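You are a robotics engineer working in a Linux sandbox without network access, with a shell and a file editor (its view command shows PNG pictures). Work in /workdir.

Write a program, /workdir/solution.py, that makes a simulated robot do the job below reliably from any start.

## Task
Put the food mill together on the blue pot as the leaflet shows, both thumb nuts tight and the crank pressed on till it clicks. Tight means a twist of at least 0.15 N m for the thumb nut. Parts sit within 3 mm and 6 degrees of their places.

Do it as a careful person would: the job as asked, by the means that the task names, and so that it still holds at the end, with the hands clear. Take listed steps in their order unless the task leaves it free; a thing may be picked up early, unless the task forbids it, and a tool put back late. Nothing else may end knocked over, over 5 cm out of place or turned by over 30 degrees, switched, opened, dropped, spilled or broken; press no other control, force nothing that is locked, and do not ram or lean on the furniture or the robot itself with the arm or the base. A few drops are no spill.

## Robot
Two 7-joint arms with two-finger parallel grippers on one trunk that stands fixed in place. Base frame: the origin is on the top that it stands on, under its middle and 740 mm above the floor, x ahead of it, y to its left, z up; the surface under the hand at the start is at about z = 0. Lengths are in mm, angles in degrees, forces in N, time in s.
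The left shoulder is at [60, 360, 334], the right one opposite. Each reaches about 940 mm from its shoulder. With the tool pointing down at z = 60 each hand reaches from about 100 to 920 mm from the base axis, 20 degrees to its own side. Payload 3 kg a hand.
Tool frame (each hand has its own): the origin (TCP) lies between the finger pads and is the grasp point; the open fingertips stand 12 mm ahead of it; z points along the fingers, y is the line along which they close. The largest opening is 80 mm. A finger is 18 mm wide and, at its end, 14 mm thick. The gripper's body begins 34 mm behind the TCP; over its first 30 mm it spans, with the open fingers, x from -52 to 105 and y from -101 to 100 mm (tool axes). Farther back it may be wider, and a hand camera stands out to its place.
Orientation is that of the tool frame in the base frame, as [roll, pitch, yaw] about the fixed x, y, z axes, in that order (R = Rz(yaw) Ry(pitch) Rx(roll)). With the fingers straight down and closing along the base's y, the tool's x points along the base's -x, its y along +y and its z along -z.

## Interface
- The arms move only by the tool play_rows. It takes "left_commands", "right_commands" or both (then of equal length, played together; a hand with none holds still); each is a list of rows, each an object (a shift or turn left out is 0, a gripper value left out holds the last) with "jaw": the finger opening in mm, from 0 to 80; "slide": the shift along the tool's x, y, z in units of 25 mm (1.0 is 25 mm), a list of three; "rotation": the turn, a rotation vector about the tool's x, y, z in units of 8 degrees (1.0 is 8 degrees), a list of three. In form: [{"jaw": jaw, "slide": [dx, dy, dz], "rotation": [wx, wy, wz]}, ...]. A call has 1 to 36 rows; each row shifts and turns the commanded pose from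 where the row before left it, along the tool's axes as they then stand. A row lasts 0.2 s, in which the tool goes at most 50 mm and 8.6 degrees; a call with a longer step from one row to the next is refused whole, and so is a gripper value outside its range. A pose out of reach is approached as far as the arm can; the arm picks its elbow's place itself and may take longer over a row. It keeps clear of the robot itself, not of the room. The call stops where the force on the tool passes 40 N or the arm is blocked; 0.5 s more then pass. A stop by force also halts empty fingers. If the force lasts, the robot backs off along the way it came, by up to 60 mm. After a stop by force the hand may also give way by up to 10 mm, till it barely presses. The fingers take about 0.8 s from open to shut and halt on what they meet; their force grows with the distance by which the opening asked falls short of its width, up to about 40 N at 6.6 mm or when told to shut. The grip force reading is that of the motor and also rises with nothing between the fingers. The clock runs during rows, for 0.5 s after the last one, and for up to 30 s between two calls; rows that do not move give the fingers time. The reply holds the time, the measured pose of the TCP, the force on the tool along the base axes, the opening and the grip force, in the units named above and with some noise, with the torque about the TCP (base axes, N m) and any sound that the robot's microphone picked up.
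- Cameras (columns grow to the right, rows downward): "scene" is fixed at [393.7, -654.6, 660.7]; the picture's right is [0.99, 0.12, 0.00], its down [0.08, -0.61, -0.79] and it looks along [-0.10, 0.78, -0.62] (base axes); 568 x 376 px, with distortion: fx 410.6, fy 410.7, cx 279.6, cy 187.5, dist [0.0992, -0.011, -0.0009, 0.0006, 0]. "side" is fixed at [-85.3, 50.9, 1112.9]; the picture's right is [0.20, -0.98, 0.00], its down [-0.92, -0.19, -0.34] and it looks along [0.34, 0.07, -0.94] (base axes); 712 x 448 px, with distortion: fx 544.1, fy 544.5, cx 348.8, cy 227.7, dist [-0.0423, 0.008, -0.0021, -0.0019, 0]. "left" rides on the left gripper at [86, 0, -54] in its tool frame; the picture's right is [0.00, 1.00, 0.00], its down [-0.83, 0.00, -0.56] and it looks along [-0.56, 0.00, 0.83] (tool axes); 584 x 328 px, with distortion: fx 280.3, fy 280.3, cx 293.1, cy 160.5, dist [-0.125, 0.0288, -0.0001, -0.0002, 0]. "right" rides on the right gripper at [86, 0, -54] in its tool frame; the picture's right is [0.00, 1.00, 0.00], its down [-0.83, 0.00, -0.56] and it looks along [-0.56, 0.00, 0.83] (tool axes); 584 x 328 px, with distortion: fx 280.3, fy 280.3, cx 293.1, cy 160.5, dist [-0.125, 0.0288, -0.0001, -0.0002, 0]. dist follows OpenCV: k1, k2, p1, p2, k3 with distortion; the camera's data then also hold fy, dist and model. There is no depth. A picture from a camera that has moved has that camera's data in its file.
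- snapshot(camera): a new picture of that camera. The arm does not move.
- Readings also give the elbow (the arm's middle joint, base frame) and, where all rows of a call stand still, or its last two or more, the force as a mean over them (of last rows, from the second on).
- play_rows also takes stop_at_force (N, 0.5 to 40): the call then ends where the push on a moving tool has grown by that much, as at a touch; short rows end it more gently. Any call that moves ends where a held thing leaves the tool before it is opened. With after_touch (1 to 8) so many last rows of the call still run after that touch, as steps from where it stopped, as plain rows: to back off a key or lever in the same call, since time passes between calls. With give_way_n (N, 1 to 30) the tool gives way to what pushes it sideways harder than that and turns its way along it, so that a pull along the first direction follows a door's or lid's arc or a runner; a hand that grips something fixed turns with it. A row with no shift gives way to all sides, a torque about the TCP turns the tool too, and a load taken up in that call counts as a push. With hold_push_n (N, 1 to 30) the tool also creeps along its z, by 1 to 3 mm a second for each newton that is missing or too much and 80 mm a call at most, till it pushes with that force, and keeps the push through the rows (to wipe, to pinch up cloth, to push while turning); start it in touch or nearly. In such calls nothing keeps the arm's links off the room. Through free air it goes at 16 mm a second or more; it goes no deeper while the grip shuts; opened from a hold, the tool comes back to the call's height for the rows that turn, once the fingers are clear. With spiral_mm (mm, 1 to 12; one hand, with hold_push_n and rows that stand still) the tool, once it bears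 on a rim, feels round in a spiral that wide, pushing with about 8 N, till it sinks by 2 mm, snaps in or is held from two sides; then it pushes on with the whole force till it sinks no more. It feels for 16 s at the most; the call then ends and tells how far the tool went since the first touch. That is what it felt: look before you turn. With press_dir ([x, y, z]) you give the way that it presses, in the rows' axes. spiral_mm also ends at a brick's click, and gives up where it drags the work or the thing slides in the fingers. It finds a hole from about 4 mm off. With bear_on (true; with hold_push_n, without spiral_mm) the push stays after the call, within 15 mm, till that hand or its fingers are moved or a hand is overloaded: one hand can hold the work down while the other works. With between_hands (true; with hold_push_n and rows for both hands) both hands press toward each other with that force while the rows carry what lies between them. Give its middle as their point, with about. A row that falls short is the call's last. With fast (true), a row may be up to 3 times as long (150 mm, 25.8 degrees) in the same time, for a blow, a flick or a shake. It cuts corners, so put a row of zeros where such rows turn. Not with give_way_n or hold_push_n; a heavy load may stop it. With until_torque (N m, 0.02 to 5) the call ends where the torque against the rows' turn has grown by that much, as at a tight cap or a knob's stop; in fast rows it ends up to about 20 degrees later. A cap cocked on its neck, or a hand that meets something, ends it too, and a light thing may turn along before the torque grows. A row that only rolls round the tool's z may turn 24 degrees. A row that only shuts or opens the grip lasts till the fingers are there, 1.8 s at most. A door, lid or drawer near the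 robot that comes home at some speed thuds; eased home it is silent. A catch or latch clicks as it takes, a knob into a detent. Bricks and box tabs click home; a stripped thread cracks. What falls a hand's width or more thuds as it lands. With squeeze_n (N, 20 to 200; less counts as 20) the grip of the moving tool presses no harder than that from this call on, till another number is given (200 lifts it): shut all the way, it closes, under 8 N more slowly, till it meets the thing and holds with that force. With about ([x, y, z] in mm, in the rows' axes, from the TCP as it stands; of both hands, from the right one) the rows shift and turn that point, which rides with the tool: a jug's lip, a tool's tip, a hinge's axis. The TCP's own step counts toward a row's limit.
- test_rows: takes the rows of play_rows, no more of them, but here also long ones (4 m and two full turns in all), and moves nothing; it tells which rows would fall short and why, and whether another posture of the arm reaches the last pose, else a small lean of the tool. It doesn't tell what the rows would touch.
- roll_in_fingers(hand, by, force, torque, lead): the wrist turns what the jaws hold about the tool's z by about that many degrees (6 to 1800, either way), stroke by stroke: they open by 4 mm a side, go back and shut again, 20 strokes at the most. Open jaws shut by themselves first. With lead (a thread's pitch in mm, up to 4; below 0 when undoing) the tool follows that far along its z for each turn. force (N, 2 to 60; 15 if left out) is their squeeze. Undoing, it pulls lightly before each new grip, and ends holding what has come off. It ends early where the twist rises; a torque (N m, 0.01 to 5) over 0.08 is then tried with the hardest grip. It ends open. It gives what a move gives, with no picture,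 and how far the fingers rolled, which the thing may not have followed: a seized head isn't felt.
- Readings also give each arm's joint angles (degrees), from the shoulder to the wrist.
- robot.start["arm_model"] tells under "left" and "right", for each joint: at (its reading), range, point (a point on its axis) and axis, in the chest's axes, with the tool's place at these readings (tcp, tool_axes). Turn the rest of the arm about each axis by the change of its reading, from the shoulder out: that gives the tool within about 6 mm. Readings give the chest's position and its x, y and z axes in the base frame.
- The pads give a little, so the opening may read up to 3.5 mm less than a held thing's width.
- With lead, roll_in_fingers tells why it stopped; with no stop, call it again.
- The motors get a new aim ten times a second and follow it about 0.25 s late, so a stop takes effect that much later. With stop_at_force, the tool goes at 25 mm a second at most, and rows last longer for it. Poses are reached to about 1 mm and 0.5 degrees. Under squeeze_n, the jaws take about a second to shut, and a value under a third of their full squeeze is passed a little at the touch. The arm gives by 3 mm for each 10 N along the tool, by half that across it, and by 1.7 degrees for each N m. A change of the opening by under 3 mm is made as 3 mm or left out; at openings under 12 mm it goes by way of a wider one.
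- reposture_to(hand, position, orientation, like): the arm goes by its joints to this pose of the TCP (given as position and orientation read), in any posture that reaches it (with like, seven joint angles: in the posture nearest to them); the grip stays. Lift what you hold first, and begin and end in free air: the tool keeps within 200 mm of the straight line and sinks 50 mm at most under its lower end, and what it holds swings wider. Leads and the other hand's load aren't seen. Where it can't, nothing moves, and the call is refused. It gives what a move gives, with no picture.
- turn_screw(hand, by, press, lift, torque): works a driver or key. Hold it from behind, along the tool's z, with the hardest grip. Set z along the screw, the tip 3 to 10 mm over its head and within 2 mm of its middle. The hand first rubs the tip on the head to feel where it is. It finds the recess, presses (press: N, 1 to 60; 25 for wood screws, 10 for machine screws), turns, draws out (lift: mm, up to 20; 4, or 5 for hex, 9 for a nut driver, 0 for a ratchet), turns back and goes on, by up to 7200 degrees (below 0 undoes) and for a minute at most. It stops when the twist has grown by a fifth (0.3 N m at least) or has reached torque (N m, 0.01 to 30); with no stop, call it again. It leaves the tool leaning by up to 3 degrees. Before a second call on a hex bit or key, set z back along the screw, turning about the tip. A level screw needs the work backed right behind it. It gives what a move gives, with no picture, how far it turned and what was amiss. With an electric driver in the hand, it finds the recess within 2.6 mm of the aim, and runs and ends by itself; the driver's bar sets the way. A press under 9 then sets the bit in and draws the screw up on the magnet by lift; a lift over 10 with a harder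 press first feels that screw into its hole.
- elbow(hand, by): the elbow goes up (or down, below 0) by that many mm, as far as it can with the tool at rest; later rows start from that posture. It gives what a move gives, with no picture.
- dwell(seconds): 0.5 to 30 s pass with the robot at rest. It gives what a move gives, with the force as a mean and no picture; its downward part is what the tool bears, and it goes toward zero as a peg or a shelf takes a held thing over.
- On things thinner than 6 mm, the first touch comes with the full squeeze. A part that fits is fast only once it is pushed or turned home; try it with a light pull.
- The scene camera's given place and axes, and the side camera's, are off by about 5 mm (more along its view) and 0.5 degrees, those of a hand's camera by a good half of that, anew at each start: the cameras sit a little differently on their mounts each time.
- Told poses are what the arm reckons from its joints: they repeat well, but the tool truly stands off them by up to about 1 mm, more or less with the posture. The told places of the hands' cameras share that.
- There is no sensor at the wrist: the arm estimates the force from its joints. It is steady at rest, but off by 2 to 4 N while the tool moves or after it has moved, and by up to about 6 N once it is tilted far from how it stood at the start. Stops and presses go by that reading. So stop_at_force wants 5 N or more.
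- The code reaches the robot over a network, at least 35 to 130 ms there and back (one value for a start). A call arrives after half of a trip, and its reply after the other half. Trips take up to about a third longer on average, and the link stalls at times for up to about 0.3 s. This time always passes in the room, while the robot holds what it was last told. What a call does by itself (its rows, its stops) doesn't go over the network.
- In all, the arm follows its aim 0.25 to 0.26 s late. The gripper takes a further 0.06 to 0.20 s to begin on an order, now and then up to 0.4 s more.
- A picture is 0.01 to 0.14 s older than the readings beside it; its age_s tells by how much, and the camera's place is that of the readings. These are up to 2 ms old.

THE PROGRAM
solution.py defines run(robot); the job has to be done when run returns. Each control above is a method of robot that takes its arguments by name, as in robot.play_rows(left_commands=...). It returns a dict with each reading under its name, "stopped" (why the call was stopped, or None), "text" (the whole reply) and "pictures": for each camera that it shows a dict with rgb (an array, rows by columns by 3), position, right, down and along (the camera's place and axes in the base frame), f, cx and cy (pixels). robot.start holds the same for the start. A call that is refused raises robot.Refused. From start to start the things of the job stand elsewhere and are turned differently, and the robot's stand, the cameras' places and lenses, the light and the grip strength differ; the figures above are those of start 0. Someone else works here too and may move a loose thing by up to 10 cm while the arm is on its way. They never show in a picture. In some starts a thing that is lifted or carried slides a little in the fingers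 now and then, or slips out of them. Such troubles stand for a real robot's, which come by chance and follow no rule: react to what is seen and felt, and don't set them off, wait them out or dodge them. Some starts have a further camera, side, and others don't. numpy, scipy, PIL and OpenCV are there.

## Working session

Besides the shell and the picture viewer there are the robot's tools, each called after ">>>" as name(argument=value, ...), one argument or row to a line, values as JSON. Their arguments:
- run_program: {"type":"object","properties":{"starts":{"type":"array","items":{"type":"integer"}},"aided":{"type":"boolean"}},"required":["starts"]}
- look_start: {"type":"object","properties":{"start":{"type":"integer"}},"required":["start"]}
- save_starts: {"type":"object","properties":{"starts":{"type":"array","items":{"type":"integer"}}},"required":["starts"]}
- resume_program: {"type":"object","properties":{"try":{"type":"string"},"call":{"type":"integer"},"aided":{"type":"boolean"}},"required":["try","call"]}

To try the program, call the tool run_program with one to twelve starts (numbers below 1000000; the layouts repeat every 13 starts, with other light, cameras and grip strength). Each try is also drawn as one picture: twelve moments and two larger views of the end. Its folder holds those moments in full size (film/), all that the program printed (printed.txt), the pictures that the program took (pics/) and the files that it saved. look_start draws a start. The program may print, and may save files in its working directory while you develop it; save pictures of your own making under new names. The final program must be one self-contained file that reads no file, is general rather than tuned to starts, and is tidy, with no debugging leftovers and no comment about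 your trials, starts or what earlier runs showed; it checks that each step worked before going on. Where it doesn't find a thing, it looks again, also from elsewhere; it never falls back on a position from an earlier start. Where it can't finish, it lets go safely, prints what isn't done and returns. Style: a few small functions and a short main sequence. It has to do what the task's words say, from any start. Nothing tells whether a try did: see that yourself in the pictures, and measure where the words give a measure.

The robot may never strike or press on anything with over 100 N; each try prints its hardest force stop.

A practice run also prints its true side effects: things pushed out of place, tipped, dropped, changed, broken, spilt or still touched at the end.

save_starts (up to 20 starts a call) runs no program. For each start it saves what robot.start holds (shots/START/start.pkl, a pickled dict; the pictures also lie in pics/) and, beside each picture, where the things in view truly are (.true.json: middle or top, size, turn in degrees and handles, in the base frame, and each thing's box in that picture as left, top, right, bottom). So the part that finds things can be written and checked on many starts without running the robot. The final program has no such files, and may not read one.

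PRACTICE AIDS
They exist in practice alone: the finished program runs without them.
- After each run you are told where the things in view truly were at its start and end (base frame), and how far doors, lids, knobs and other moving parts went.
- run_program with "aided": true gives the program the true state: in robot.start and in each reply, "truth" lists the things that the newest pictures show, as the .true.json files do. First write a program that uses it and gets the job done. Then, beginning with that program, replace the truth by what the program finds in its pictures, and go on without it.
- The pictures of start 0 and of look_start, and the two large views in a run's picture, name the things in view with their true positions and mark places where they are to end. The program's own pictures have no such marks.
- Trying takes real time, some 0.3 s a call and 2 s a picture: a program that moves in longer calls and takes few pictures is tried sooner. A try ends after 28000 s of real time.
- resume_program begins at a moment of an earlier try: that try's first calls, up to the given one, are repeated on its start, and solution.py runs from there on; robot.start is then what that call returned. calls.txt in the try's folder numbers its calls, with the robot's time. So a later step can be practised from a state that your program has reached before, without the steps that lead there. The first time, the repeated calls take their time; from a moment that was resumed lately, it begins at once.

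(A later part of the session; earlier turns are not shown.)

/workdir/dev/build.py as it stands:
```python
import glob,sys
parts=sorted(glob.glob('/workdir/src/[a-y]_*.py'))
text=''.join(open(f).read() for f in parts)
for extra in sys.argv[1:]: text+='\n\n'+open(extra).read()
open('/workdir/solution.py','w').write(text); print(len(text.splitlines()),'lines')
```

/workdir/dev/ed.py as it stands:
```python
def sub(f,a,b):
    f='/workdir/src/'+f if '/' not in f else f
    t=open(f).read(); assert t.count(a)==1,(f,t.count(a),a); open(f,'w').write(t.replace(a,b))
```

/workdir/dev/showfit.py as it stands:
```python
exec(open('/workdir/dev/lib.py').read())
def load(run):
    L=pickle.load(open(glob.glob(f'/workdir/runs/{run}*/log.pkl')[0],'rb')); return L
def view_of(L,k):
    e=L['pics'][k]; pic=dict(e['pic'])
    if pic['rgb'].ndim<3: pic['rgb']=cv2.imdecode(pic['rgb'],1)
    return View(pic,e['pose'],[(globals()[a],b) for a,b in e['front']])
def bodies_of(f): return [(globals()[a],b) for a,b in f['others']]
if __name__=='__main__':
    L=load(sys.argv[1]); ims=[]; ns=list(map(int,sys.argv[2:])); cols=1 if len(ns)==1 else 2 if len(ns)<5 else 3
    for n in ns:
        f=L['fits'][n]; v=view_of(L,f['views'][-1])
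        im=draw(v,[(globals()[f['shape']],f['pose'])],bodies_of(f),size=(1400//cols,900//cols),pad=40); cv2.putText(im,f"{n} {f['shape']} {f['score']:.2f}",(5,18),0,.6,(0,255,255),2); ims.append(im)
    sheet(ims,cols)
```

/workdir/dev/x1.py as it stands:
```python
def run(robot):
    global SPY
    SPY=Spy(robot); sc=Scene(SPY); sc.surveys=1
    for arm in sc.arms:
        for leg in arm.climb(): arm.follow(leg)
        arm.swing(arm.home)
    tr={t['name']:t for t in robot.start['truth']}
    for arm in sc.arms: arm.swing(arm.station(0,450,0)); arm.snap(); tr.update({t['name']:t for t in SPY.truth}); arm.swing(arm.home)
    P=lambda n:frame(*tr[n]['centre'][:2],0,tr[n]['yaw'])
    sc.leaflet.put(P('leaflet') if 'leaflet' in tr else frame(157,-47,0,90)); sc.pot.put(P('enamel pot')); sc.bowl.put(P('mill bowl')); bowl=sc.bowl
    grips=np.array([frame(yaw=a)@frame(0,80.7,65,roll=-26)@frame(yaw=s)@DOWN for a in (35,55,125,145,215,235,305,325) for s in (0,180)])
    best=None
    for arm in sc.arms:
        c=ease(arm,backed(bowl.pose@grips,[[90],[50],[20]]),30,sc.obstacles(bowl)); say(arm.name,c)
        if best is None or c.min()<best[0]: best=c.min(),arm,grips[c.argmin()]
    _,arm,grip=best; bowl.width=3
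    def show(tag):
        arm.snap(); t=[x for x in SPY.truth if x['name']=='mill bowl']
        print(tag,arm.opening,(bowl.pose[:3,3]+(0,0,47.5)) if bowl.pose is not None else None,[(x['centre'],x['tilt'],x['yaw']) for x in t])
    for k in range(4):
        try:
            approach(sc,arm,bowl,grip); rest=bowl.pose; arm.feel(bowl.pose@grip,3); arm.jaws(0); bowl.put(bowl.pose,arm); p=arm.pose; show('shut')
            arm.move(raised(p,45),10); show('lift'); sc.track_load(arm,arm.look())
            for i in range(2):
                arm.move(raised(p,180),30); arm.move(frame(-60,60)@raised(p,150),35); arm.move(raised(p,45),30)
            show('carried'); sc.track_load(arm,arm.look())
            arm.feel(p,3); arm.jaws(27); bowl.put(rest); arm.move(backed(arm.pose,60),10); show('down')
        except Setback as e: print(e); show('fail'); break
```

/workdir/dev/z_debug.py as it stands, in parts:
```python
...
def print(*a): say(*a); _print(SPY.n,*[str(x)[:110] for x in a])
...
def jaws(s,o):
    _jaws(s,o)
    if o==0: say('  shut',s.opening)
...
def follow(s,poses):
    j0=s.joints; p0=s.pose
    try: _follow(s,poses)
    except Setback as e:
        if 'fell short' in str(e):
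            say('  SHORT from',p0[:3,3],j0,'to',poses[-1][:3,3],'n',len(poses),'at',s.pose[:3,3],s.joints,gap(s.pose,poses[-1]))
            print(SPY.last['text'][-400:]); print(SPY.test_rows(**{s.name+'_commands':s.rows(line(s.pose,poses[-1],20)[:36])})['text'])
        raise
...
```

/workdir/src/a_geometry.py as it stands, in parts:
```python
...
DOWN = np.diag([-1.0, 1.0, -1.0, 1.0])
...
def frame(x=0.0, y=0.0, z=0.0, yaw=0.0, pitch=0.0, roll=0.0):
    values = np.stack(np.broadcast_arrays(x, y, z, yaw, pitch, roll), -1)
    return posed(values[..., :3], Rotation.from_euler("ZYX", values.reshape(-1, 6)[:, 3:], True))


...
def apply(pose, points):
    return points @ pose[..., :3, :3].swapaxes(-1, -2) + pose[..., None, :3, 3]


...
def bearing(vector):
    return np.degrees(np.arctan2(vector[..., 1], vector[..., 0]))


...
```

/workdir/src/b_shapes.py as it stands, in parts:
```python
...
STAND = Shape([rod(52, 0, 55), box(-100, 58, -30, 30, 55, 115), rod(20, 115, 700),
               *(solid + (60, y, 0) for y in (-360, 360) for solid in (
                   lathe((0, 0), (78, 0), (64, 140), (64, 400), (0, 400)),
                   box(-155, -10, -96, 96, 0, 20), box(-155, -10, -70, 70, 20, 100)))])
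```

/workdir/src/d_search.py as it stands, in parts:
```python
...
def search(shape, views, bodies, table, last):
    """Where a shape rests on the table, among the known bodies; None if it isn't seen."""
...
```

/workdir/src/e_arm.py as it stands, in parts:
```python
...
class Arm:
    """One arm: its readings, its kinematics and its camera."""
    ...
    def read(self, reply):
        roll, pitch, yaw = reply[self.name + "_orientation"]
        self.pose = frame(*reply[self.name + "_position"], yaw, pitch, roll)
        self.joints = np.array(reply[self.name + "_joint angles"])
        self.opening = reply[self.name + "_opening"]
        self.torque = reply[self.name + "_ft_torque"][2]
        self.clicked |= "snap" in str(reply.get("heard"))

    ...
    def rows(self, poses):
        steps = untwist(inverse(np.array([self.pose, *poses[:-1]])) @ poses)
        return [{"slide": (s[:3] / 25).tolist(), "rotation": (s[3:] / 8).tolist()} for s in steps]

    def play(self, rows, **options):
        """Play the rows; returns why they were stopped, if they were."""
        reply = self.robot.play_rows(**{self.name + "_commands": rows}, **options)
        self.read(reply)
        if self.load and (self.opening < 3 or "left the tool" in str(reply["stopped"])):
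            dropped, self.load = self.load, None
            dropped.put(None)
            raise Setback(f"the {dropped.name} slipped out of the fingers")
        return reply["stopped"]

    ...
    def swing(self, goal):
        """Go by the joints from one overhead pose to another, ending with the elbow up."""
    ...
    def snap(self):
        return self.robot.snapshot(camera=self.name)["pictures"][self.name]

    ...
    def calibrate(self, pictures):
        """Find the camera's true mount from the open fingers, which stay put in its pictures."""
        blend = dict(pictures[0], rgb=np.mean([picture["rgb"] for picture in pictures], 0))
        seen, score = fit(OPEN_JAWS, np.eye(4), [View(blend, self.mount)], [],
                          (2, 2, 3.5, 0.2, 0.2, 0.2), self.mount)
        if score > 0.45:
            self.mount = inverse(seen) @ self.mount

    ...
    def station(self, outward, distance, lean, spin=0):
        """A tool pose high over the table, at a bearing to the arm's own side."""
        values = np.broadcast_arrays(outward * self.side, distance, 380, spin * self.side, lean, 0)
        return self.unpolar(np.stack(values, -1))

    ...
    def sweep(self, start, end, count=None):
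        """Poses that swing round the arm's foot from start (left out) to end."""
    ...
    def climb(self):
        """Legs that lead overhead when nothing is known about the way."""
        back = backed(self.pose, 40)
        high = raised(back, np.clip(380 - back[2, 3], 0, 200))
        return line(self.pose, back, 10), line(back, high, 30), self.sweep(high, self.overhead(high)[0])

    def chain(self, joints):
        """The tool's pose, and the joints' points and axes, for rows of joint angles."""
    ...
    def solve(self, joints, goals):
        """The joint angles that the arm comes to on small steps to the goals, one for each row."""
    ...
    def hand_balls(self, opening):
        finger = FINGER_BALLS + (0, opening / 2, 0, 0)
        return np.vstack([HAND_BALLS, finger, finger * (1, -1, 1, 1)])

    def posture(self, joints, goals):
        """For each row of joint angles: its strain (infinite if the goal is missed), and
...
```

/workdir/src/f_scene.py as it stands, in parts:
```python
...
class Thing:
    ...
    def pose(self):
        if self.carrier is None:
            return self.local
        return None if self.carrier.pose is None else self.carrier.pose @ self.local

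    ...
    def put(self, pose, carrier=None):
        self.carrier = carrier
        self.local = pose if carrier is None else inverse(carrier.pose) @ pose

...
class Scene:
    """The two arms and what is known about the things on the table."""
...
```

>>> run_program(
  starts=[1,9,5],
  aided=true,
)

```text
start 1: the program crashed; ended at 40 s after 28 calls; force stops 0; side effects: mill bowl is still touched; picture: runs/031_start1/film.png
truly, at the start (base frame, mm): enamel pot middle [405.0, 168.0, 45.0], turned -77.0 degrees; mill bowl middle [305.0, 513.0, 48.0], turned 21.0 degrees; sieve disc middle [158.0, -7.0, 10.0], turned -74.0 degrees; mill paddle middle [244.0, -284.0, 52.0], turned 62.0 degrees; spacer sleeve middle [299.0, -46.0, 8.0], turned -23.0 degrees; cross bar middle [416.0, -89.0, 18.0], turned -79.0 degrees; thumb nut middle [202.0, 157.0, 8.0], turned -1.0 degrees; thumb nut middle [494.0, -4.0, 8.0], turned 20.0 degrees; mill crank middle [304.0, -183.0, 10.0], turned 0.0 degrees; leaflet middle [689.0, 239.0, 133.0], turned -83.0 degrees; bar rest middle [416.0, -89.0, 7.0], turned -79.0 degrees
truly, at the end (base frame, mm): enamel pot middle [405.0, 168.0, 45.0], turned -77.0 degrees; mill bowl middle [307.0, 513.0, 87.0], turned 22.0 degrees; sieve disc middle [158.0, -7.0, 10.0], turned -74.0 degrees; mill paddle middle [244.0, -284.0, 52.0], turned 62.0 degrees; spacer sleeve middle [299.0, -46.0, 8.0], turned -23.0 degrees; cross bar middle [416.0, -89.0, 18.0], turned -79.0 degrees; thumb nut middle [202.0, 157.0, 8.0], turned -1.0 degrees; thumb nut middle [494.0, -4.0, 8.0], turned 20.0 degrees; mill crank middle [304.0, -183.0, 10.0], turned 0.0 degrees
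25 shut 2.2 [308.6 510.6  44.2] [([307.0, 513.0, 48.0], 0, 21.0)]
27 lift 1.9 [308.8 510.5  85.8] [([307.0, 513.0, 87.0], 3, 22.0)]
Traceback (most recent call last):
  File "solution.py", line 1387, in run
    arm.move(raised(p,45),10); show('lift'); sc.track_load(arm,arm.look())
                                             ~~~~~~~~~~~~~^^^^^^^^^^^^^^^^
  File "solution.py", line 807, in track_load
    firm, slid = (fit(part.shape, part.pose, [view], self.bodies(part), spread, arm.pose)
    ^^^^^^^^^^
  File "solution.py", line 807, in <genexpr>
    firm, slid = (fit(part.shape, part.pose, [view], self.bodies(part), spread, arm.pose)
                      ^^^^^^^^^^
AttributeError: 'NoneType' object has no attribute 'shape'

start 9: the program crashed; ended at 43 s after 30 calls; force stops 0; side effects: mill bowl is still touched; picture: runs/031_start9/film.png
truly, at the start (base frame, mm): enamel pot middle [505.0, -18.0, 45.0], turned 3.0 degrees; mill bowl middle [441.0, -409.0, 48.0], turned -144.0 degrees; sieve disc middle [717.0, 91.0, 10.0], turned -154.0 degrees; mill paddle middle [504.0, 375.0, 52.0], turned -88.0 degrees; spacer sleeve middle [391.0, 147.0, 8.0], turned 61.0 degrees; cross bar middle [321.0, 171.0, 18.0], turned 90.0 degrees; thumb nut middle [386.0, 26.0, 8.0], turned -9.0 degrees; thumb nut middle [646.0, 197.0, 8.0], turned 25.0 degrees; mill crank middle [394.0, 389.0, 10.0], turned -138.0 degrees; bar rest middle [321.0, 171.0, 7.0], turned 90.0 degrees
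truly, at the end (base frame, mm): enamel pot middle [505.0, -18.0, 45.0], turned 3.0 degrees; mill bowl middle [438.0, -409.0, 88.0], turned -145.0 degrees; sieve disc middle [717.0, 91.0, 10.0], turned -154.0 degrees; mill paddle middle [504.0, 375.0, 52.0], turned -88.0 degrees; spacer sleeve middle [391.0, 147.0, 8.0], turned 61.0 degrees; cross bar middle [321.0, 171.0, 18.0], turned 90.0 degrees; thumb nut middle [386.0, 26.0, 8.0], turned -9.0 degrees; thumb nut middle [646.0, 197.0, 8.0], turned 25.0 degrees; mill crank middle [394.0, 389.0, 10.0], turned -138.0 degrees; leaflet middle [157.0, -47.0, 133.0], turned 90.0 degrees
27 shut 2.2 [ 439.9 -408.8   48.2] [([440.0, -409.0, 48.0], 0, -145.0)]
29 lift 2.0 [ 438.5 -407.8   90.7] [([439.0, -409.0, 89.0], 2, -145.0)]
Traceback (most recent call last):
  File "solution.py", line 1387, in run
    arm.move(raised(p,45),10); show('lift'); sc.track_load(arm,arm.look())
                                             ~~~~~~~~~~~~~^^^^^^^^^^^^^^^^
  File "solution.py", line 807, in track_load
    firm, slid = (fit(part.shape, part.pose, [view], self.bodies(part), spread, arm.pose)
    ^^^^^^^^^^
  File "solution.py", line 807, in <genexpr>
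    firm, slid = (fit(part.shape, part.pose, [view], self.bodies(part), spread, arm.pose)
                      ^^^^^^^^^^
AttributeError: 'NoneType' object has no attribute 'shape'

start 5: the program crashed; ended at 44 s after 30 calls; force stops 0; side effects: mill bowl is still touched; picture: runs/031_start5/film.png
truly, at the start (base frame, mm): enamel pot middle [473.0, -48.0, 45.0], turned -92.0 degrees; mill bowl middle [470.0, -321.0, 48.0], turned -107.0 degrees; sieve disc middle [654.0, 218.0, 10.0], turned 18.0 degrees; mill paddle middle [342.0, 388.0, 52.0], turned 149.0 degrees; spacer sleeve middle [444.0, 208.0, 8.0], turned -23.0 degrees; cross bar middle [350.0, 200.0, 18.0], turned 88.0 degrees; thumb nut middle [544.0, 224.0, 8.0], turned 57.0 degrees; thumb nut middle [610.0, 115.0, 8.0], turned 164.0 degrees; mill crank middle [601.0, 348.0, 10.0], turned -30.0 degrees; bar rest middle [350.0, 200.0, 7.0], turned 88.0 degrees; leaflet middle [182.0, -75.0, 133.0], turned 91.0 degrees
truly, at the end (base frame, mm): enamel pot middle [473.0, -48.0, 45.0], turned -92.0 degrees; mill bowl middle [468.0, -321.0, 88.0], turned -108.0 degrees; sieve disc middle [654.0, 218.0, 10.0], turned 18.0 degrees; mill paddle middle [342.0, 388.0, 52.0], turned 149.0 degrees; spacer sleeve middle [444.0, 208.0, 8.0], turned -23.0 degrees; cross bar middle [350.0, 200.0, 18.0], turned 88.0 degrees; thumb nut middle [544.0, 224.0, 8.0], turned 57.0 degrees; thumb nut middle [610.0, 115.0, 8.0], turned 164.0 degrees; mill crank middle [601.0, 348.0, 10.0], turned -30.0 degrees; leaflet middle [182.0, -75.0, 133.0], turned 91.0 degrees
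27 shut 2.1 [ 465.5 -323.8   45.2] [([469.0, -321.0, 48.0], 1, -108.0)]
29 lift 2.1 [ 463.7 -322.5   85.6] [([468.0, -321.0, 88.0], 3, -108.0)]
Traceback (most recent call last):
  File "solution.py", line 1387, in run
    arm.move(raised(p,45),10); show('lift'); sc.track_load(arm,arm.look())
                                             ~~~~~~~~~~~~~^^^^^^^^^^^^^^^^
  File "solution.py", line 807, in track_load
    firm, slid = (fit(part.shape, part.pose, [view], self.bodies(part), spread, arm.pose)
    ^^^^^^^^^^
  File "solution.py", line 807, in <genexpr>
    firm, slid = (fit(part.shape, part.pose, [view], self.bodies(part), spread, arm.pose)
                      ^^^^^^^^^^
AttributeError: 'NoneType' object has no attribute 'shape'
```

```bash
cd /workdir && python - <<'EOF'
exec(open('dev/ed.py').read())
sub('e_arm.py','(self.opening < 3 or','(self.opening < 0.8 or')
sub('dev/x1.py',"arm.jaws(0); bowl.put(bowl.pose,arm);","arm.jaws(0); bowl.put(bowl.pose,arm); arm.load=bowl;")
sub('dev/x1.py',"for arm in sc.arms: arm.swing(arm.station(0,450,0)); arm.snap(); tr.update({t['name']:t for t in SPY.truth}); arm.swing(arm.home)","""for arm in sc.arms:
        shots=[]
        for o in (30,0,-30,-60): arm.swing(arm.station(o,450,0)); shots.append(arm.snap()); tr.update({t['name']:t for t in SPY.truth})
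        arm.calibrate(shots); arm.swing(arm.home)""")
sub('dev/x1.py',"print(tag,arm.opening,(bowl.pose[:3,3]+(0,0,47.5)) if bowl.pose is not None else None,[(x['centre'],x['tilt'],x['yaw']) for x in t])","(print if tag in('carried','fail') else say)(tag,arm.opening,(bowl.pose[:3,3]+(0,0,47.5)) if bowl.pose is not None else None,[(x['centre'],x['tilt'],x['yaw']) for x in t])")
EOF
python dev/build.py dev/z_debug.py dev/x1.py
```

```text
1395 lines
```

>>> run_program(
  starts=[1,9],
  aided=true,
)

```text
start 1: the program ran to its end; ended at 174 s after 134 calls; force stops 0; side effects: none; picture: runs/032_start1/film.png
truly, at the start (base frame, mm): enamel pot middle [405.0, 168.0, 45.0], turned -77.0 degrees; mill bowl middle [305.0, 513.0, 48.0], turned 21.0 degrees; sieve disc middle [158.0, -7.0, 10.0], turned -74.0 degrees; mill paddle middle [244.0, -284.0, 52.0], turned 62.0 degrees; spacer sleeve middle [299.0, -46.0, 8.0], turned -23.0 degrees; cross bar middle [416.0, -89.0, 18.0], turned -79.0 degrees; thumb nut middle [202.0, 157.0, 8.0], turned -1.0 degrees; thumb nut middle [494.0, -4.0, 8.0], turned 20.0 degrees; mill crank middle [304.0, -183.0, 10.0], turned 0.0 degrees; leaflet middle [689.0, 239.0, 133.0], turned -83.0 degrees; bar rest middle [416.0, -89.0, 7.0], turned -79.0 degrees
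truly, at the end (base frame, mm): enamel pot middle [405.0, 168.0, 45.0], turned -77.0 degrees; mill bowl middle [308.0, 514.0, 48.0], turned 23.0 degrees; sieve disc middle [158.0, -7.0, 10.0], turned -74.0 degrees; mill paddle middle [244.0, -284.0, 52.0], turned 62.0 degrees; spacer sleeve middle [299.0, -46.0, 8.0], turned -23.0 degrees; cross bar middle [416.0, -89.0, 18.0], turned -79.0 degrees; thumb nut middle [202.0, 157.0, 8.0], turned -1.0 degrees; thumb nut middle [494.0, -4.0, 8.0], turned 20.0 degrees; mill crank middle [304.0, -183.0, 10.0], turned 0.0 degrees
50 carried 1.9 [306.  514.   91.5] [([306.0, 513.0, 91.0], 1, 21.0)]
75 carried 1.9 [306.9 513.9  90.7] [([307.0, 512.0, 91.0], 2, 21.0)]
102 carried 1.9 [308.8 512.5  92.1] [([309.0, 512.0, 92.0], 1, 23.0)]
129 carried 1.9 [309.2 513.7  91.3] [([309.0, 513.0, 92.0], 1, 23.0)]

start 9: the program ran to its end; ended at 178 s after 134 calls; force stops 0; side effects: none; picture: runs/032_start9/film.png
truly, at the start (base frame, mm): enamel pot middle [505.0, -18.0, 45.0], turned 3.0 degrees; mill bowl middle [441.0, -409.0, 48.0], turned -144.0 degrees; sieve disc middle [717.0, 91.0, 10.0], turned -154.0 degrees; mill paddle middle [504.0, 375.0, 52.0], turned -88.0 degrees; spacer sleeve middle [391.0, 147.0, 8.0], turned 61.0 degrees; cross bar middle [321.0, 171.0, 18.0], turned 90.0 degrees; thumb nut middle [386.0, 26.0, 8.0], turned -9.0 degrees; thumb nut middle [646.0, 197.0, 8.0], turned 25.0 degrees; mill crank middle [394.0, 389.0, 10.0], turned -138.0 degrees; bar rest middle [321.0, 171.0, 7.0], turned 90.0 degrees
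truly, at the end (base frame, mm): enamel pot middle [505.0, -18.0, 45.0], turned 3.0 degrees; mill bowl middle [439.0, -408.0, 48.0], turned -148.0 degrees; sieve disc middle [717.0, 91.0, 10.0], turned -154.0 degrees; mill paddle middle [504.0, 375.0, 52.0], turned -88.0 degrees; spacer sleeve middle [391.0, 147.0, 8.0], turned 61.0 degrees; cross bar middle [321.0, 171.0, 18.0], turned 90.0 degrees; thumb nut middle [386.0, 26.0, 8.0], turned -9.0 degrees; thumb nut middle [646.0, 197.0, 8.0], turned 25.0 degrees; mill crank middle [394.0, 389.0, 10.0], turned -138.0 degrees; leaflet middle [157.0, -47.0, 133.0], turned 90.0 degrees
51 carried 2.0 [ 440.  -408.6   90.5] [([441.0, -409.0, 91.0], 1, -145.0)]
77 carried 2.0 [ 439.2 -408.3   91.6] [([439.0, -409.0, 92.0], 1, -146.0)]
104 carried 2.0 [ 438.  -409.7   91. ] [([437.0, -409.0, 91.0], 1, -147.0)]
129 carried 2.0 [ 436.6 -408.1   92. ] [([436.0, -408.0, 92.0], 1, -148.0)]
```

```bash
cd /workdir && cut -c1-150 runs/032_start9/log.txt | sed 's/  */ /g' | head -40
```

```text
[17 21s] fit#0 OPEN_JAWS* 0.72 d [ 1.6 0.4 -1. ] [-0.2 0.1 -0.1] at [ 1.6 0.4 -1. ] tilt 0.2
[27 34s] fit#1 OPEN_JAWS* 0.65 d [2.5 2.8 2.2] [ 0. 0.2 -0.2] at [2.5 2.8 2.2] tilt 0.2
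[29 40s] left [inf inf inf inf 2.6 2.6 2.6 2.6 5. 2.9 inf inf inf inf inf inf]
[29 40s] right [2.9 2.6 2.6 2.6 2.6 2.6 3.2 3.2 inf inf inf inf inf 3.5 inf 2.6]
[34 49s] fit#2 BOWL 0.65 d [ 0.7 -0.4 -0.3] [-0.2 -0.2 -0. ] at [ 441.7 -409.4 -0.3] tilt 0.3
[38 53s] fit#3 BOWL 0.57 d [ 0. 0.2 -0.1] [-0.2 -0.2 -0.3] at [ 441.7 -409.2 -0.1] tilt 0.2
[38 53s] fit#4 BOWL 0.60 d [-0.1 0. -0.1] [-0.2 -0.1 0.1] at [ 441.7 -409.2 -0.1] tilt 0.2
[39 56s] feel False left [-0.5 -0.4 -0. ] F [0.3, 0.5, 0.6]
[40 57s] shut 2.2
[41 57s] shut 2.2 [ 441.7 -409.2 47.4] [([441.0, -409.0, 48.0], 0, -145.0)]
[43 59s] lift 2.0 [ 440.4 -408.4 89.7] [([439.0, -408.0, 89.0], 2, -145.0)]
[44 59s] fit#5 BOWL* 0.50 d [-1.1 1.1 -1.5] [ 1.1 -0.1 -0.5] at [ 439.3 -407.3 40.7] tilt 1.9
[44 59s] fit#6 BOWL* 0.50 d [-1. 0.9 -1.6] [ 1.1 -0.1 -0.6] at [ 439.3 -407.5 40.6] tilt 1.9
[51 68s] carried 2.0 [ 440. -408.6 90.5] [([441.0, -409.0, 91.0], 1, -145.0)]
[52 68s] fit#7 BOWL* 0.52 d [-0.4 0.5 0.2] [ 0.1 0. -0. ] at [ 439.7 -408.1 43.2] tilt 1.3
[52 68s] fit#8 BOWL* 0.52 d [-0.4 0.5 0.2] [ 0.1 0. -0. ] at [ 439.7 -408.1 43.2] tilt 1.3
[53 72s] feel False left [ 0.5 -0.2 -1.1] F [0.3, -1.0, 1.2]
[56 75s] down 27.0 [ 441.7 -409.2 47.4] [([440.0, -408.0, 48.0], 0, -145.0)]
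[61 83s] fit#9 BOWL 0.65 d [-1.4 0.2 0.2] [-0.3 -0.2 -0.9] at [ 440.3 -409. 0.2] tilt 0.4
[64 86s] fit#10 BOWL 0.58 d [-0.8 0.3 -0. ] [-0.2 0. -0.2] at [ 439.5 -408.7 -0. ] tilt 0.2
[64 86s] fit#11 BOWL 0.60 d [ 0.3 -0.1 0.1] [-0.3 -0.1 0. ] at [ 439.8 -408.8 0.1] tilt 0.3
[65 89s] feel False left [ 0.3 0.1 -0.2] F [-1.4, 0.1, 2.1]
[66 90s] shut 2.2
[67 90s] shut 2.2 [ 439.8 -408.8 47.6] [([439.0, -408.0, 48.0], 0, -146.0)]
[69 92s] lift 2.0 [ 438.9 -408.2 89.6] [([438.0, -408.0, 89.0], 2, -146.0)]
[70 92s] fit#12 BOWL* 0.49 d [-0.4 1. -1.1] [ 1.1 -0.2 -0.5] at [ 438.5 -407.2 41. ] tilt 2.0
[70 92s] fit#13 BOWL* 0.50 d [-0.4 0.9 -1.1] [ 1.1 -0.2 -0.5] at [ 438.5 -407.3 41. ] tilt 2.0
[77 101s] carried 2.0 [ 439.2 -408.3 91.6] [([439.0, -409.0, 92.0], 1, -146.0)]
[78 101s] fit#14 BOWL* 0.52 d [ 0.2 -0.1 -0.2] [ 0. -0.1 0. ] at [ 439.4 -408.4 43.9] tilt 1.1
[78 101s] fit#15 BOWL* 0.52 d [ 0.2 -0.1 -0.2] [ 0. -0.1 0. ] at [ 439.4 -408.4 43.9] tilt 1.1
[79 105s] feel False left [-0.2 1. -0.6] F [0.1, -0.8, -0.1]
[82 108s] down 27.0 [ 439.8 -408.8 47.6] [([439.0, -409.0, 48.0], 0, -146.0)]
[87 116s] fit#16 BOWL 0.65 d [-0.2 -1.2 0.5] [-0.2 -0.1 -0.8] at [ 439.6 -410. 0.5] tilt 0.3
[91 120s] fit#17 BOWL 0.57 d [-0.7 0.5 0. ] [-0.2 -0. -0.2] at [ 438.9 -409.5 0. ] tilt 0.2
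[91 120s] fit#18 BOWL 0.59 d [ 0.4 -0.2 0.2] [-0.2 -0.2 0.1] at [ 439.3 -409.6 0.2] tilt 0.3
[92 123s] feel False left [ 0.1 -0.1 0.4] F [1.2, -1.1, 0.3]
[93 125s] shut 2.2
[94 125s] shut 2.2 [ 439.3 -409.6 47.7] [([439.0, -409.0, 48.0], 1, -147.0)]
[96 126s] lift 2.0 [ 438.5 -407.9 89.2] [([438.0, -408.0, 88.0], 2, -147.0)]
[97 126s] fit#19 BOWL* 0.49 d [-0.4 1.2 -1.3] [ 1.2 -0.3 -0.2] at [ 438.1 -406.7 40.3] tilt 2.2
```

```bash
cd /workdir && export OMP_NUM_THREADS=1 OPENBLAS_NUM_THREADS=1; python dev/showfit.py 032_start9 2 3 5 7
```

```text
Traceback (most recent call last):
  File "/workdir/dev/showfit.py", line 10, in <module>
    L=load(sys.argv[1]); ims=[]; ns=list(map(int,sys.argv[2:])); cols=1 if len(ns)==1 else 2 if len(ns)<5 else 3
  File "/workdir/dev/showfit.py", line 3, in load
    L=pickle.load(open(glob.glob(f'/workdir/runs/{run}*/log.pkl')[0],'rb')); return L
                       ~~~~~~~~~~~~~~~~~~~~~~~~~~~~~~~~~~~~~~~~~~^^^
IndexError: list index out of range
```

View /workdir/v/m.png

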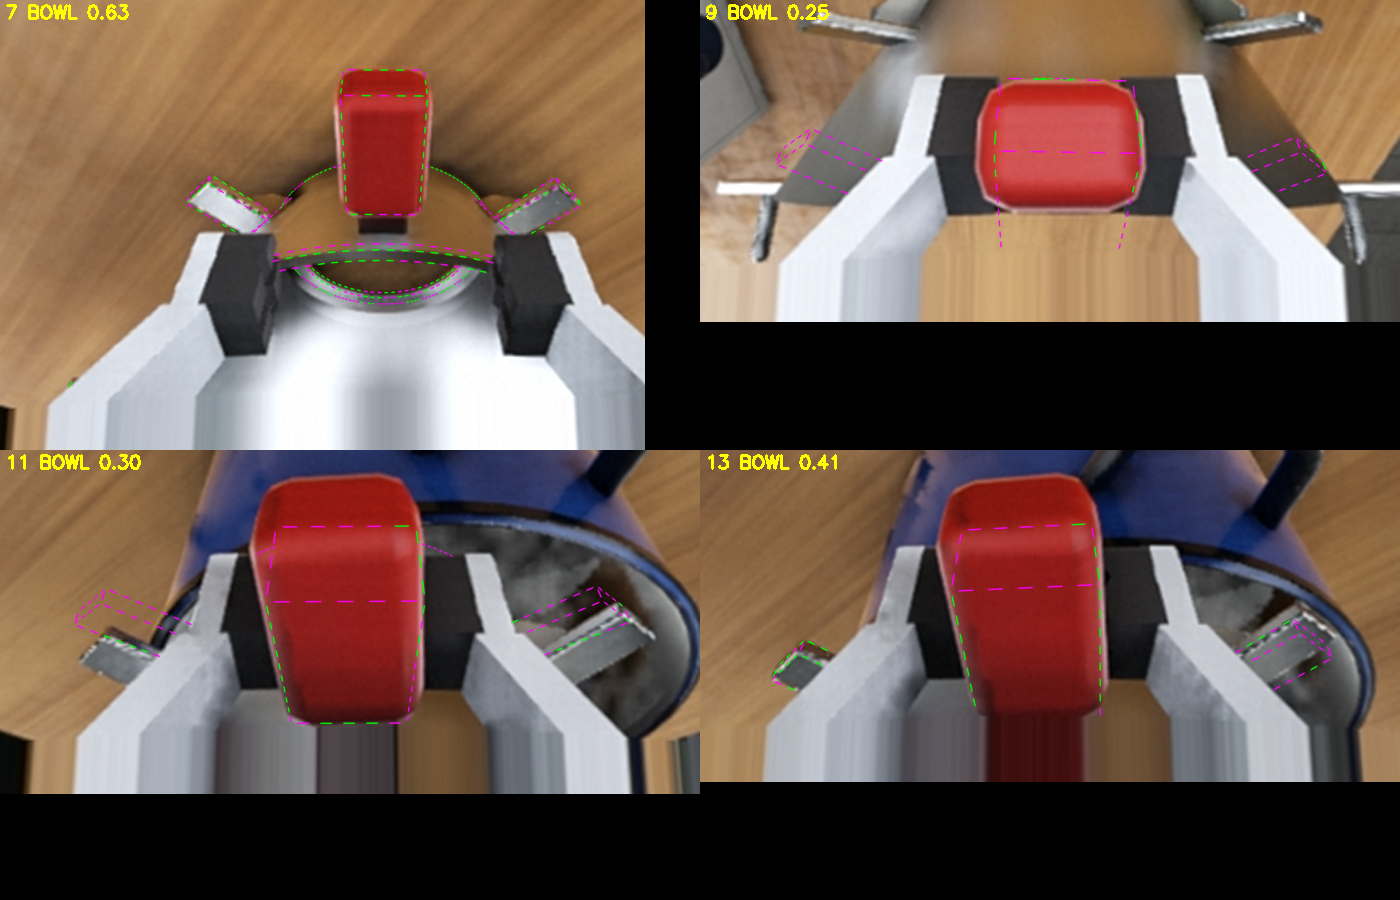

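```bash
cd /workdir && ls runs/032_start9/pics | grep png | head -20 | tr '\n' ' '; python - <<'EOF'
import cv2,glob,numpy as np
fs=sorted(glob.glob('/workdir/runs/032_start9/pics/*.png'))
pick=[f for f in fs if any(k in f for k in('/034_','/038_','/044_','/041_'))]
ims=[cv2.resize(cv2.imread(f),None,fx=1.2,fy=1.2) for f in pick]; print(pick)
cv2.imwrite('/workdir/v/m.png',np.vstack([np.hstack(ims[:2]),np.hstack(ims[2:4])]))
EOF
```

```text
000_left.png 000_right.png 000_scene.png 000_side.png 013_left.png 016_left.png 018_left.png 020_left.png 025_right.png 028_right.png 030_right.png 032_right.png 042_left.png 046_left.png 050_left.png 052_left.png 053_left.png 062_left.png 063_left.png 068_left.png []Traceback (most recent call last):
  File "<stdin>", line 5, in <module>
    return _nx.concatenate(arrs, 1, dtype=dtype, casting=casting)
           ~~~~~~~~~~~~~~~^^^^^^^^^^^^^^^^^^^^^^^^^^^^^^^^^^^^^^^
ValueError: need at least one array to concatenate
```

View /workdir/v/m.png

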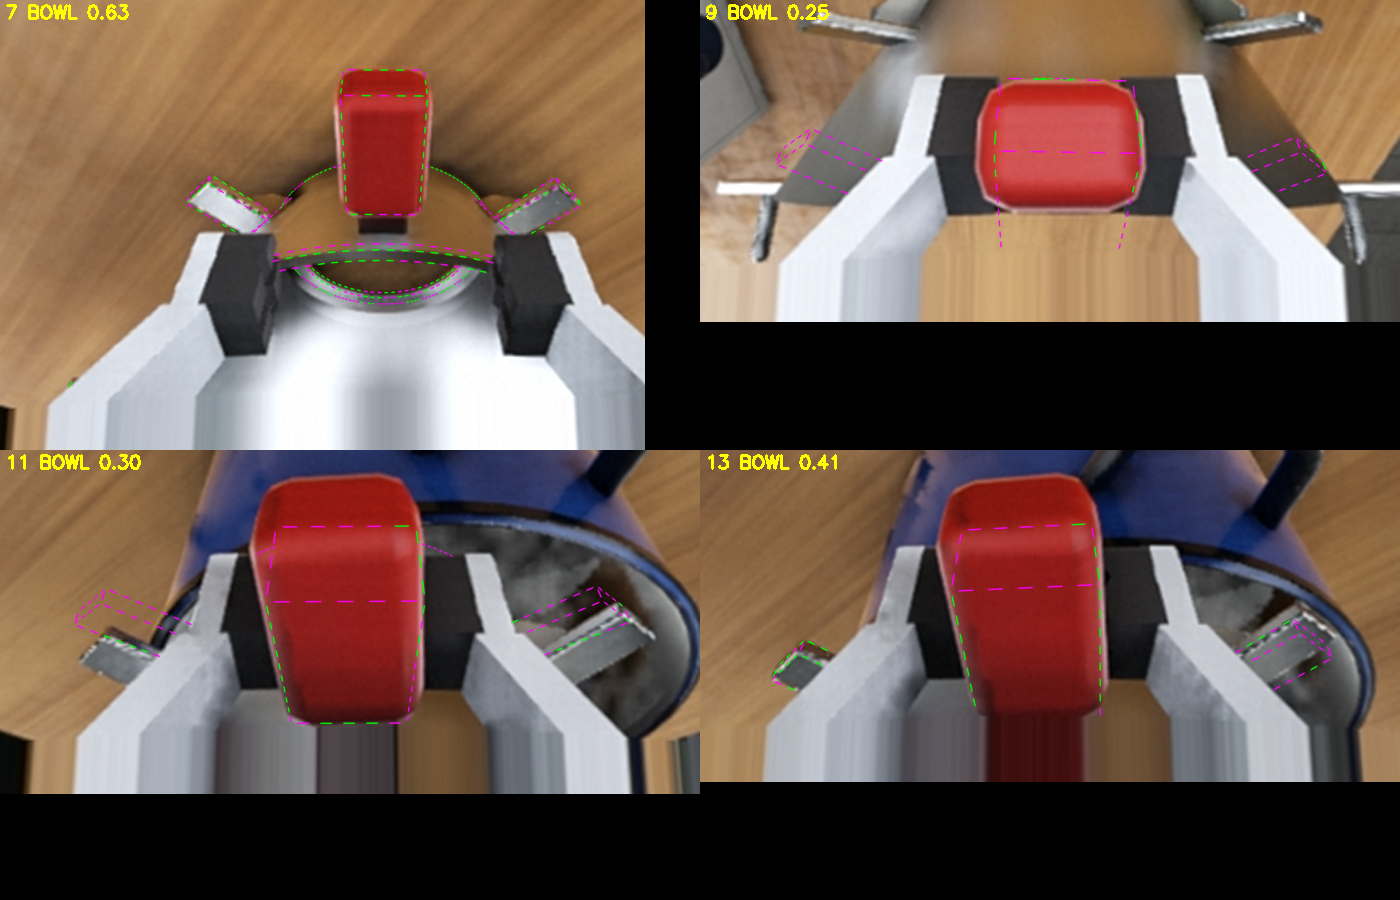

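```bash
cd /workdir && cat > dev/x1.py <<'EOF'
def _run(robot):
    sc=Scene(robot); rng=np.random.default_rng(1); out=[]
    for arm in sc.arms:
        for leg in arm.climb(): arm.follow(leg)
        arm.swing(arm.home)
    for arm in sc.arms:
        other=sc.arms[arm is sc.arms[0]]
        for spin in (0,-80,-160,80):
            arm.swing(arm.station(-55,450,0,spin))
            for k in range(45):
                if k<33: x,y=rng.uniform(20,380),-arm.side*rng.uniform(100,480)
                elif k<39: x,y=rng.uniform(20,200),rng.uniform(-150,150)
                else: a=np.radians(rng.uniform(-80,0))*arm.side; x,y=arm.foot[:2]+rng.uniform(170,280)*np.array([np.cos(a),np.sin(a)])
                yaw=bearing(np.array([x,y])-arm.foot[:2])+arm.side*(spin+rng.uniform(-40,40))
                T=frame(x,y,rng.uniform(20,300),yaw,rng.choice([0,0,15,-15,30,-30]))@DOWN
                P=arm.sweep(arm.pose,T,30); j=[arm.joints[None]]
                for p in P: j.append(arm.solve(arm.solve(j[-1],p[None]),p[None]))
                text=robot.test_rows(**{arm.name+'_commands':arm.rows(P)})['text']
                out.append(dict(arm=arm.name,P=P,j=np.vstack(j[1:]),text=text,other=other.joints))
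        arm.swing(arm.home)
    pickle.dump(dict(out=out,start=robot.start),open('probe.pkl','wb'))
EOF
python dev/build.py dev/z_debug.py dev/x1.py
```

```text
1385 lines
```

>>> run_program(
  starts=[0],
  aided=false,
)

```text
start 0: the program ran to its end; ended at 86 s after 383 calls; force stops 0; side effects: none; picture: runs/033_start0/film.png
truly, at the start (base frame, mm): enamel pot middle [183.0, 148.0, 45.0], turned -98.0 degrees; mill bowl middle [364.0, 452.0, 48.0], turned 78.0 degrees; sieve disc middle [72.0, -135.0, 10.0], turned 88.0 degrees; mill paddle middle [326.0, -172.0, 52.0], turned -10.0 degrees; spacer sleeve middle [350.0, 93.0, 8.0], turned -25.0 degrees; cross bar middle [507.0, 53.0, 18.0], turned -80.0 degrees; thumb nut middle [356.0, 22.0, 8.0], turned 136.0 degrees; thumb nut middle [432.0, -220.0, 8.0], turned -8.0 degrees; mill crank middle [165.0, -17.0, 10.0], turned 36.0 degrees; leaflet middle [671.0, 127.0, 133.0], turned -89.0 degrees; bar rest middle [507.0, 53.0, 7.0], turned -80.0 degrees
truly, at the end (base frame, mm): enamel pot middle [183.0, 148.0, 45.0], turned -98.0 degrees; mill bowl middle [364.0, 452.0, 48.0], turned 78.0 degrees; sieve disc middle [72.0, -135.0, 10.0], turned 88.0 degrees; mill paddle middle [326.0, -172.0, 52.0], turned -10.0 degrees; spacer sleeve middle [350.0, 93.0, 8.0], turned -25.0 degrees; cross bar middle [507.0, 53.0, 18.0], turned -80.0 degrees; thumb nut middle [356.0, 22.0, 8.0], turned 136.0 degrees; thumb nut middle [432.0, -220.0, 8.0], turned -8.0 degrees; mill crank middle [165.0, -17.0, 10.0], turned 36.0 degrees
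383 END real 111 cpu 14
```

```bash
cd /workdir && export OMP_NUM_THREADS=1 OPENBLAS_NUM_THREADS=1; cat > dev/t15.py <<'EOF'
exec(open('/workdir/dev/lib.py').read())
import re,collections
D=pickle.load(open('runs/033_start0/probe.pkl','rb'))
class F: start=D['start']
arms={n:Arm(F,n) for n in('left','right')}
S=[]; kinds=collections.Counter()
for e in D['out']:
    m=re.search(r'\(row (\d+): ([^;]*); short by ([\d.]+)',e['text'])
    kinds[m and m.group(2)]+=1
    S.append((e,int(m.group(1))-1 if m else 30,m and m.group(2),m and float(m.group(3))))
if __name__=='__main__':
    print(kinds); print([e['text'] for e,n,k,s in S if k is None and 'every' not in e['text']][:2])
    for name,arm in arms.items():
        other=arms['left' if name=='right' else 'right']
        t,piv,ax=other.chain(next(e for e,*_ in S if e['arm']==name)['other'][None]); piv,ax=piv[0],ax[0]; print(piv[1],ax[1],piv[3])
        def seg(P,a,b): u=np.clip((P-a)@(b-a)/((b-a)@(b-a)),0,1); return np.linalg.norm(P-a-u[...,None]*(b-a),axis=-1)
        for half in (40,60,80):
            ok,bad=[],[]
            for e,n,k,s in S:
                if e['arm']!=name: continue
                B=arm.hand_balls(80); _,links=arm.posture(e['j'],e['P']); C=np.concatenate([apply(e['P'],B[:,:3]),links],1); R=np.r_[B[:,3],np.full(8,56)]
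                sh=(seg(C,piv[1]-ax[1]*half,piv[1]+ax[1]*half)-R).min(1); col=(seg(C,piv[1]*(1,1,0),piv[1])-R).min(1); up=(seg(C,piv[1],piv[3])-R).min(1); fo=(seg(C,piv[3],piv[4])-R).min(1)
                d=np.c_[sh,col,up,fo]
                if n>0: ok.append(d[:n].min(0))
                if k and 'other arm' in k: bad.append(d[n])
            ok,bad=np.array(ok),np.array(bad); print(name,half,'ok min',np.percentile(ok,[0,5,10,20],axis=0).round().T.tolist())
            print('   bad',np.percentile(bad.min(1),[0,25,50,75,90,100]).round(),np.bincount(bad.argmin(1)), sorted(bad.round().astype(int).tolist(),key=min)[-5:])
EOF
python dev/t15.py
```

```text
Counter({None: 156, 'the arm would meet the other arm': 137, "the arm would meet the robot's body": 31, 'joint 2, 4 at its end (1 is at the shoulder)': 13, 'the arm is stretched': 12, 'joint 4 at its end (1 is at the shoulder)': 7, 'joint 4, 7 at its end (1 is at the shoulder)': 4})
[]
[  60.  -360.   334.1] [0.85 0.53 0.  ] [  44.8  -341.41  659.84]
left 40 ok min [[72.0, 92.0, 97.0, 107.0], [83.0, 103.0, 116.0, 131.0], [77.0, 114.0, 125.0, 132.0], [153.0, 194.0, 211.0, 231.0]]
   bad [ 61.  92.  99. 104. 110. 115.] [68  1  2] [[111, 150, 150, 214], [111, 149, 149, 223], [112, 152, 142, 189], [112, 151, 148, 214], [115, 151, 144, 185]]
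left 60 ok min [[55.0, 75.0, 83.0, 91.0], [83.0, 103.0, 116.0, 131.0], [77.0, 114.0, 125.0, 132.0], [153.0, 194.0, 211.0, 231.0]]
   bad [41. 75. 81. 86. 91. 98.] [70  0  1] [[92, 149, 149, 223], [93, 149, 139, 174], [93, 151, 148, 214], [97, 128, 137, 278], [98, 151, 144, 185]]
left 80 ok min [[37.0, 59.0, 68.0, 73.0], [83.0, 103.0, 116.0, 131.0], [77.0, 114.0, 125.0, 132.0], [153.0, 194.0, 211.0, 231.0]]
   bad [22. 58. 63. 68. 74. 86.] [70  0  1] [[74, 151, 148, 214], [76, 149, 139, 174], [77, 139, 118, 222], [83, 151, 144, 185], [86, 128, 137, 278]]
[ 60.  360.  334.1] [-0.85  0.53 -0.  ] [ 45.11 340.62 659.78]
right 40 ok min [[75.0, 86.0, 97.0, 107.0], [69.0, 107.0, 112.0, 130.0], [73.0, 113.0, 117.0, 133.0], [152.0, 201.0, 212.0, 234.0]]
   bad [ 57.  86.  98. 104. 108. 123.] [58  5  3] [[110, 148, 139, 235], [110, 147, 144, 254], [110, 147, 146, 194], [111, 151, 133, 218], [123, 161, 161, 328]]
right 60 ok min [[56.0, 72.0, 82.0, 91.0], [69.0, 107.0, 112.0, 130.0], [73.0, 113.0, 117.0, 133.0], [152.0, 201.0, 212.0, 234.0]]
   bad [ 47.  72.  83.  86.  91. 104.] [63  1  2] [[91, 139, 141, 252], [92, 147, 144, 254], [93, 150, 104, 147], [95, 99, 128, 291], [104, 161, 161, 328]]
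right 80 ok min [[37.0, 57.0, 67.0, 75.0], [69.0, 107.0, 112.0, 130.0], [73.0, 113.0, 117.0, 133.0], [152.0, 201.0, 212.0, 234.0]]
   bad [29. 57. 66. 71. 74. 85.] [64  1  1] [[76, 139, 141, 252], [77, 127, 124, 204], [77, 122, 122, 233], [79, 99, 128, 291], [85, 161, 161, 328]]
```

```bash
cd /workdir && export OMP_NUM_THREADS=1 OPENBLAS_NUM_THREADS=1; python - <<'EOF'
__name__='x'; exec(open('dev/t15.py').read())
tree=cKDTree(STAND.points); ok=[];bad=[];other=[]
for e,n,k,s in S:
    arm=arms[e['arm']]; B=arm.hand_balls(80); st,links=arm.posture(e['j'],e['P']); C=np.concatenate([apply(e['P'],B[:,:3]),links],1); R=np.r_[B[:,3],np.full(8,56)]
    d,i=tree.query(C); d=d-R
    if n: ok.append(d[:n].min())
    if k and 'body' in k: m=d[n].argmin(); bad.append((round(d[n,m]),STAND.points[i[n,m]].round().tolist(),C[n,m].round().tolist(),int(R[m])))
    if k and ('joint' in k or 'stretch' in k): other.append(np.isfinite(st[:n+1]).all())
print(np.percentile(ok,[0,5,10,20]).round()); print(*sorted(bad)[-12:],sep='\n'); print('joint-limit cases my model would pass:',sum(other),'of',len(other))
arm=arms['left']; print(arm.chain(np.array([[-130,0,70,j4,0,180-j4,0] for j4 in (105,110,115,120)],float))[0][:,:3,2:].swapaxes(1,2).reshape(4,-1))
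EOF
```

```text
[-55. -24.  -9.  10.]
(0, [124.0, 360.0, 400.0], [169.0, 355.0, 433.0], 56)
(17, [124.0, -354.0, 153.0], [147.0, -351.0, 154.0], 7)
(18, [11.0, 17.0, 325.0], [46.0, 82.0, 326.0], 56)
(20, [20.0, -4.0, 429.0], [95.0, -10.0, 430.0], 56)
(23, [20.0, -4.0, 421.0], [98.0, -13.0, 421.0], 56)
(25, [112.0, 323.0, 182.0], [150.0, 298.0, 182.0], 20)
(26, [123.0, -347.0, 137.0], [158.0, -343.0, 140.0], 10)
(29, [119.0, -335.0, 145.0], [152.0, -322.0, 145.0], 7)
(30, [66.0, 296.0, 182.0], [72.0, 260.0, 180.0], 7)
(31, [115.0, -328.0, 145.0], [147.0, -306.0, 145.0], 7)
(33, [113.0, 321.0, 124.0], [143.0, 296.0, 129.0], 7)
(37, [113.0, 320.0, 116.0], [152.0, 295.0, 123.0], 10)
joint-limit cases my model would pass: 0 of 36
[[ -0.     0.    -1.   341.37 847.33 423.46]
 [ -0.     0.    -1.   339.76 844.55 389.35]
 [ -0.     0.    -1.   336.67 839.21 355.65]
 [ -0.     0.    -1.   332.13 831.34 322.62]]
```

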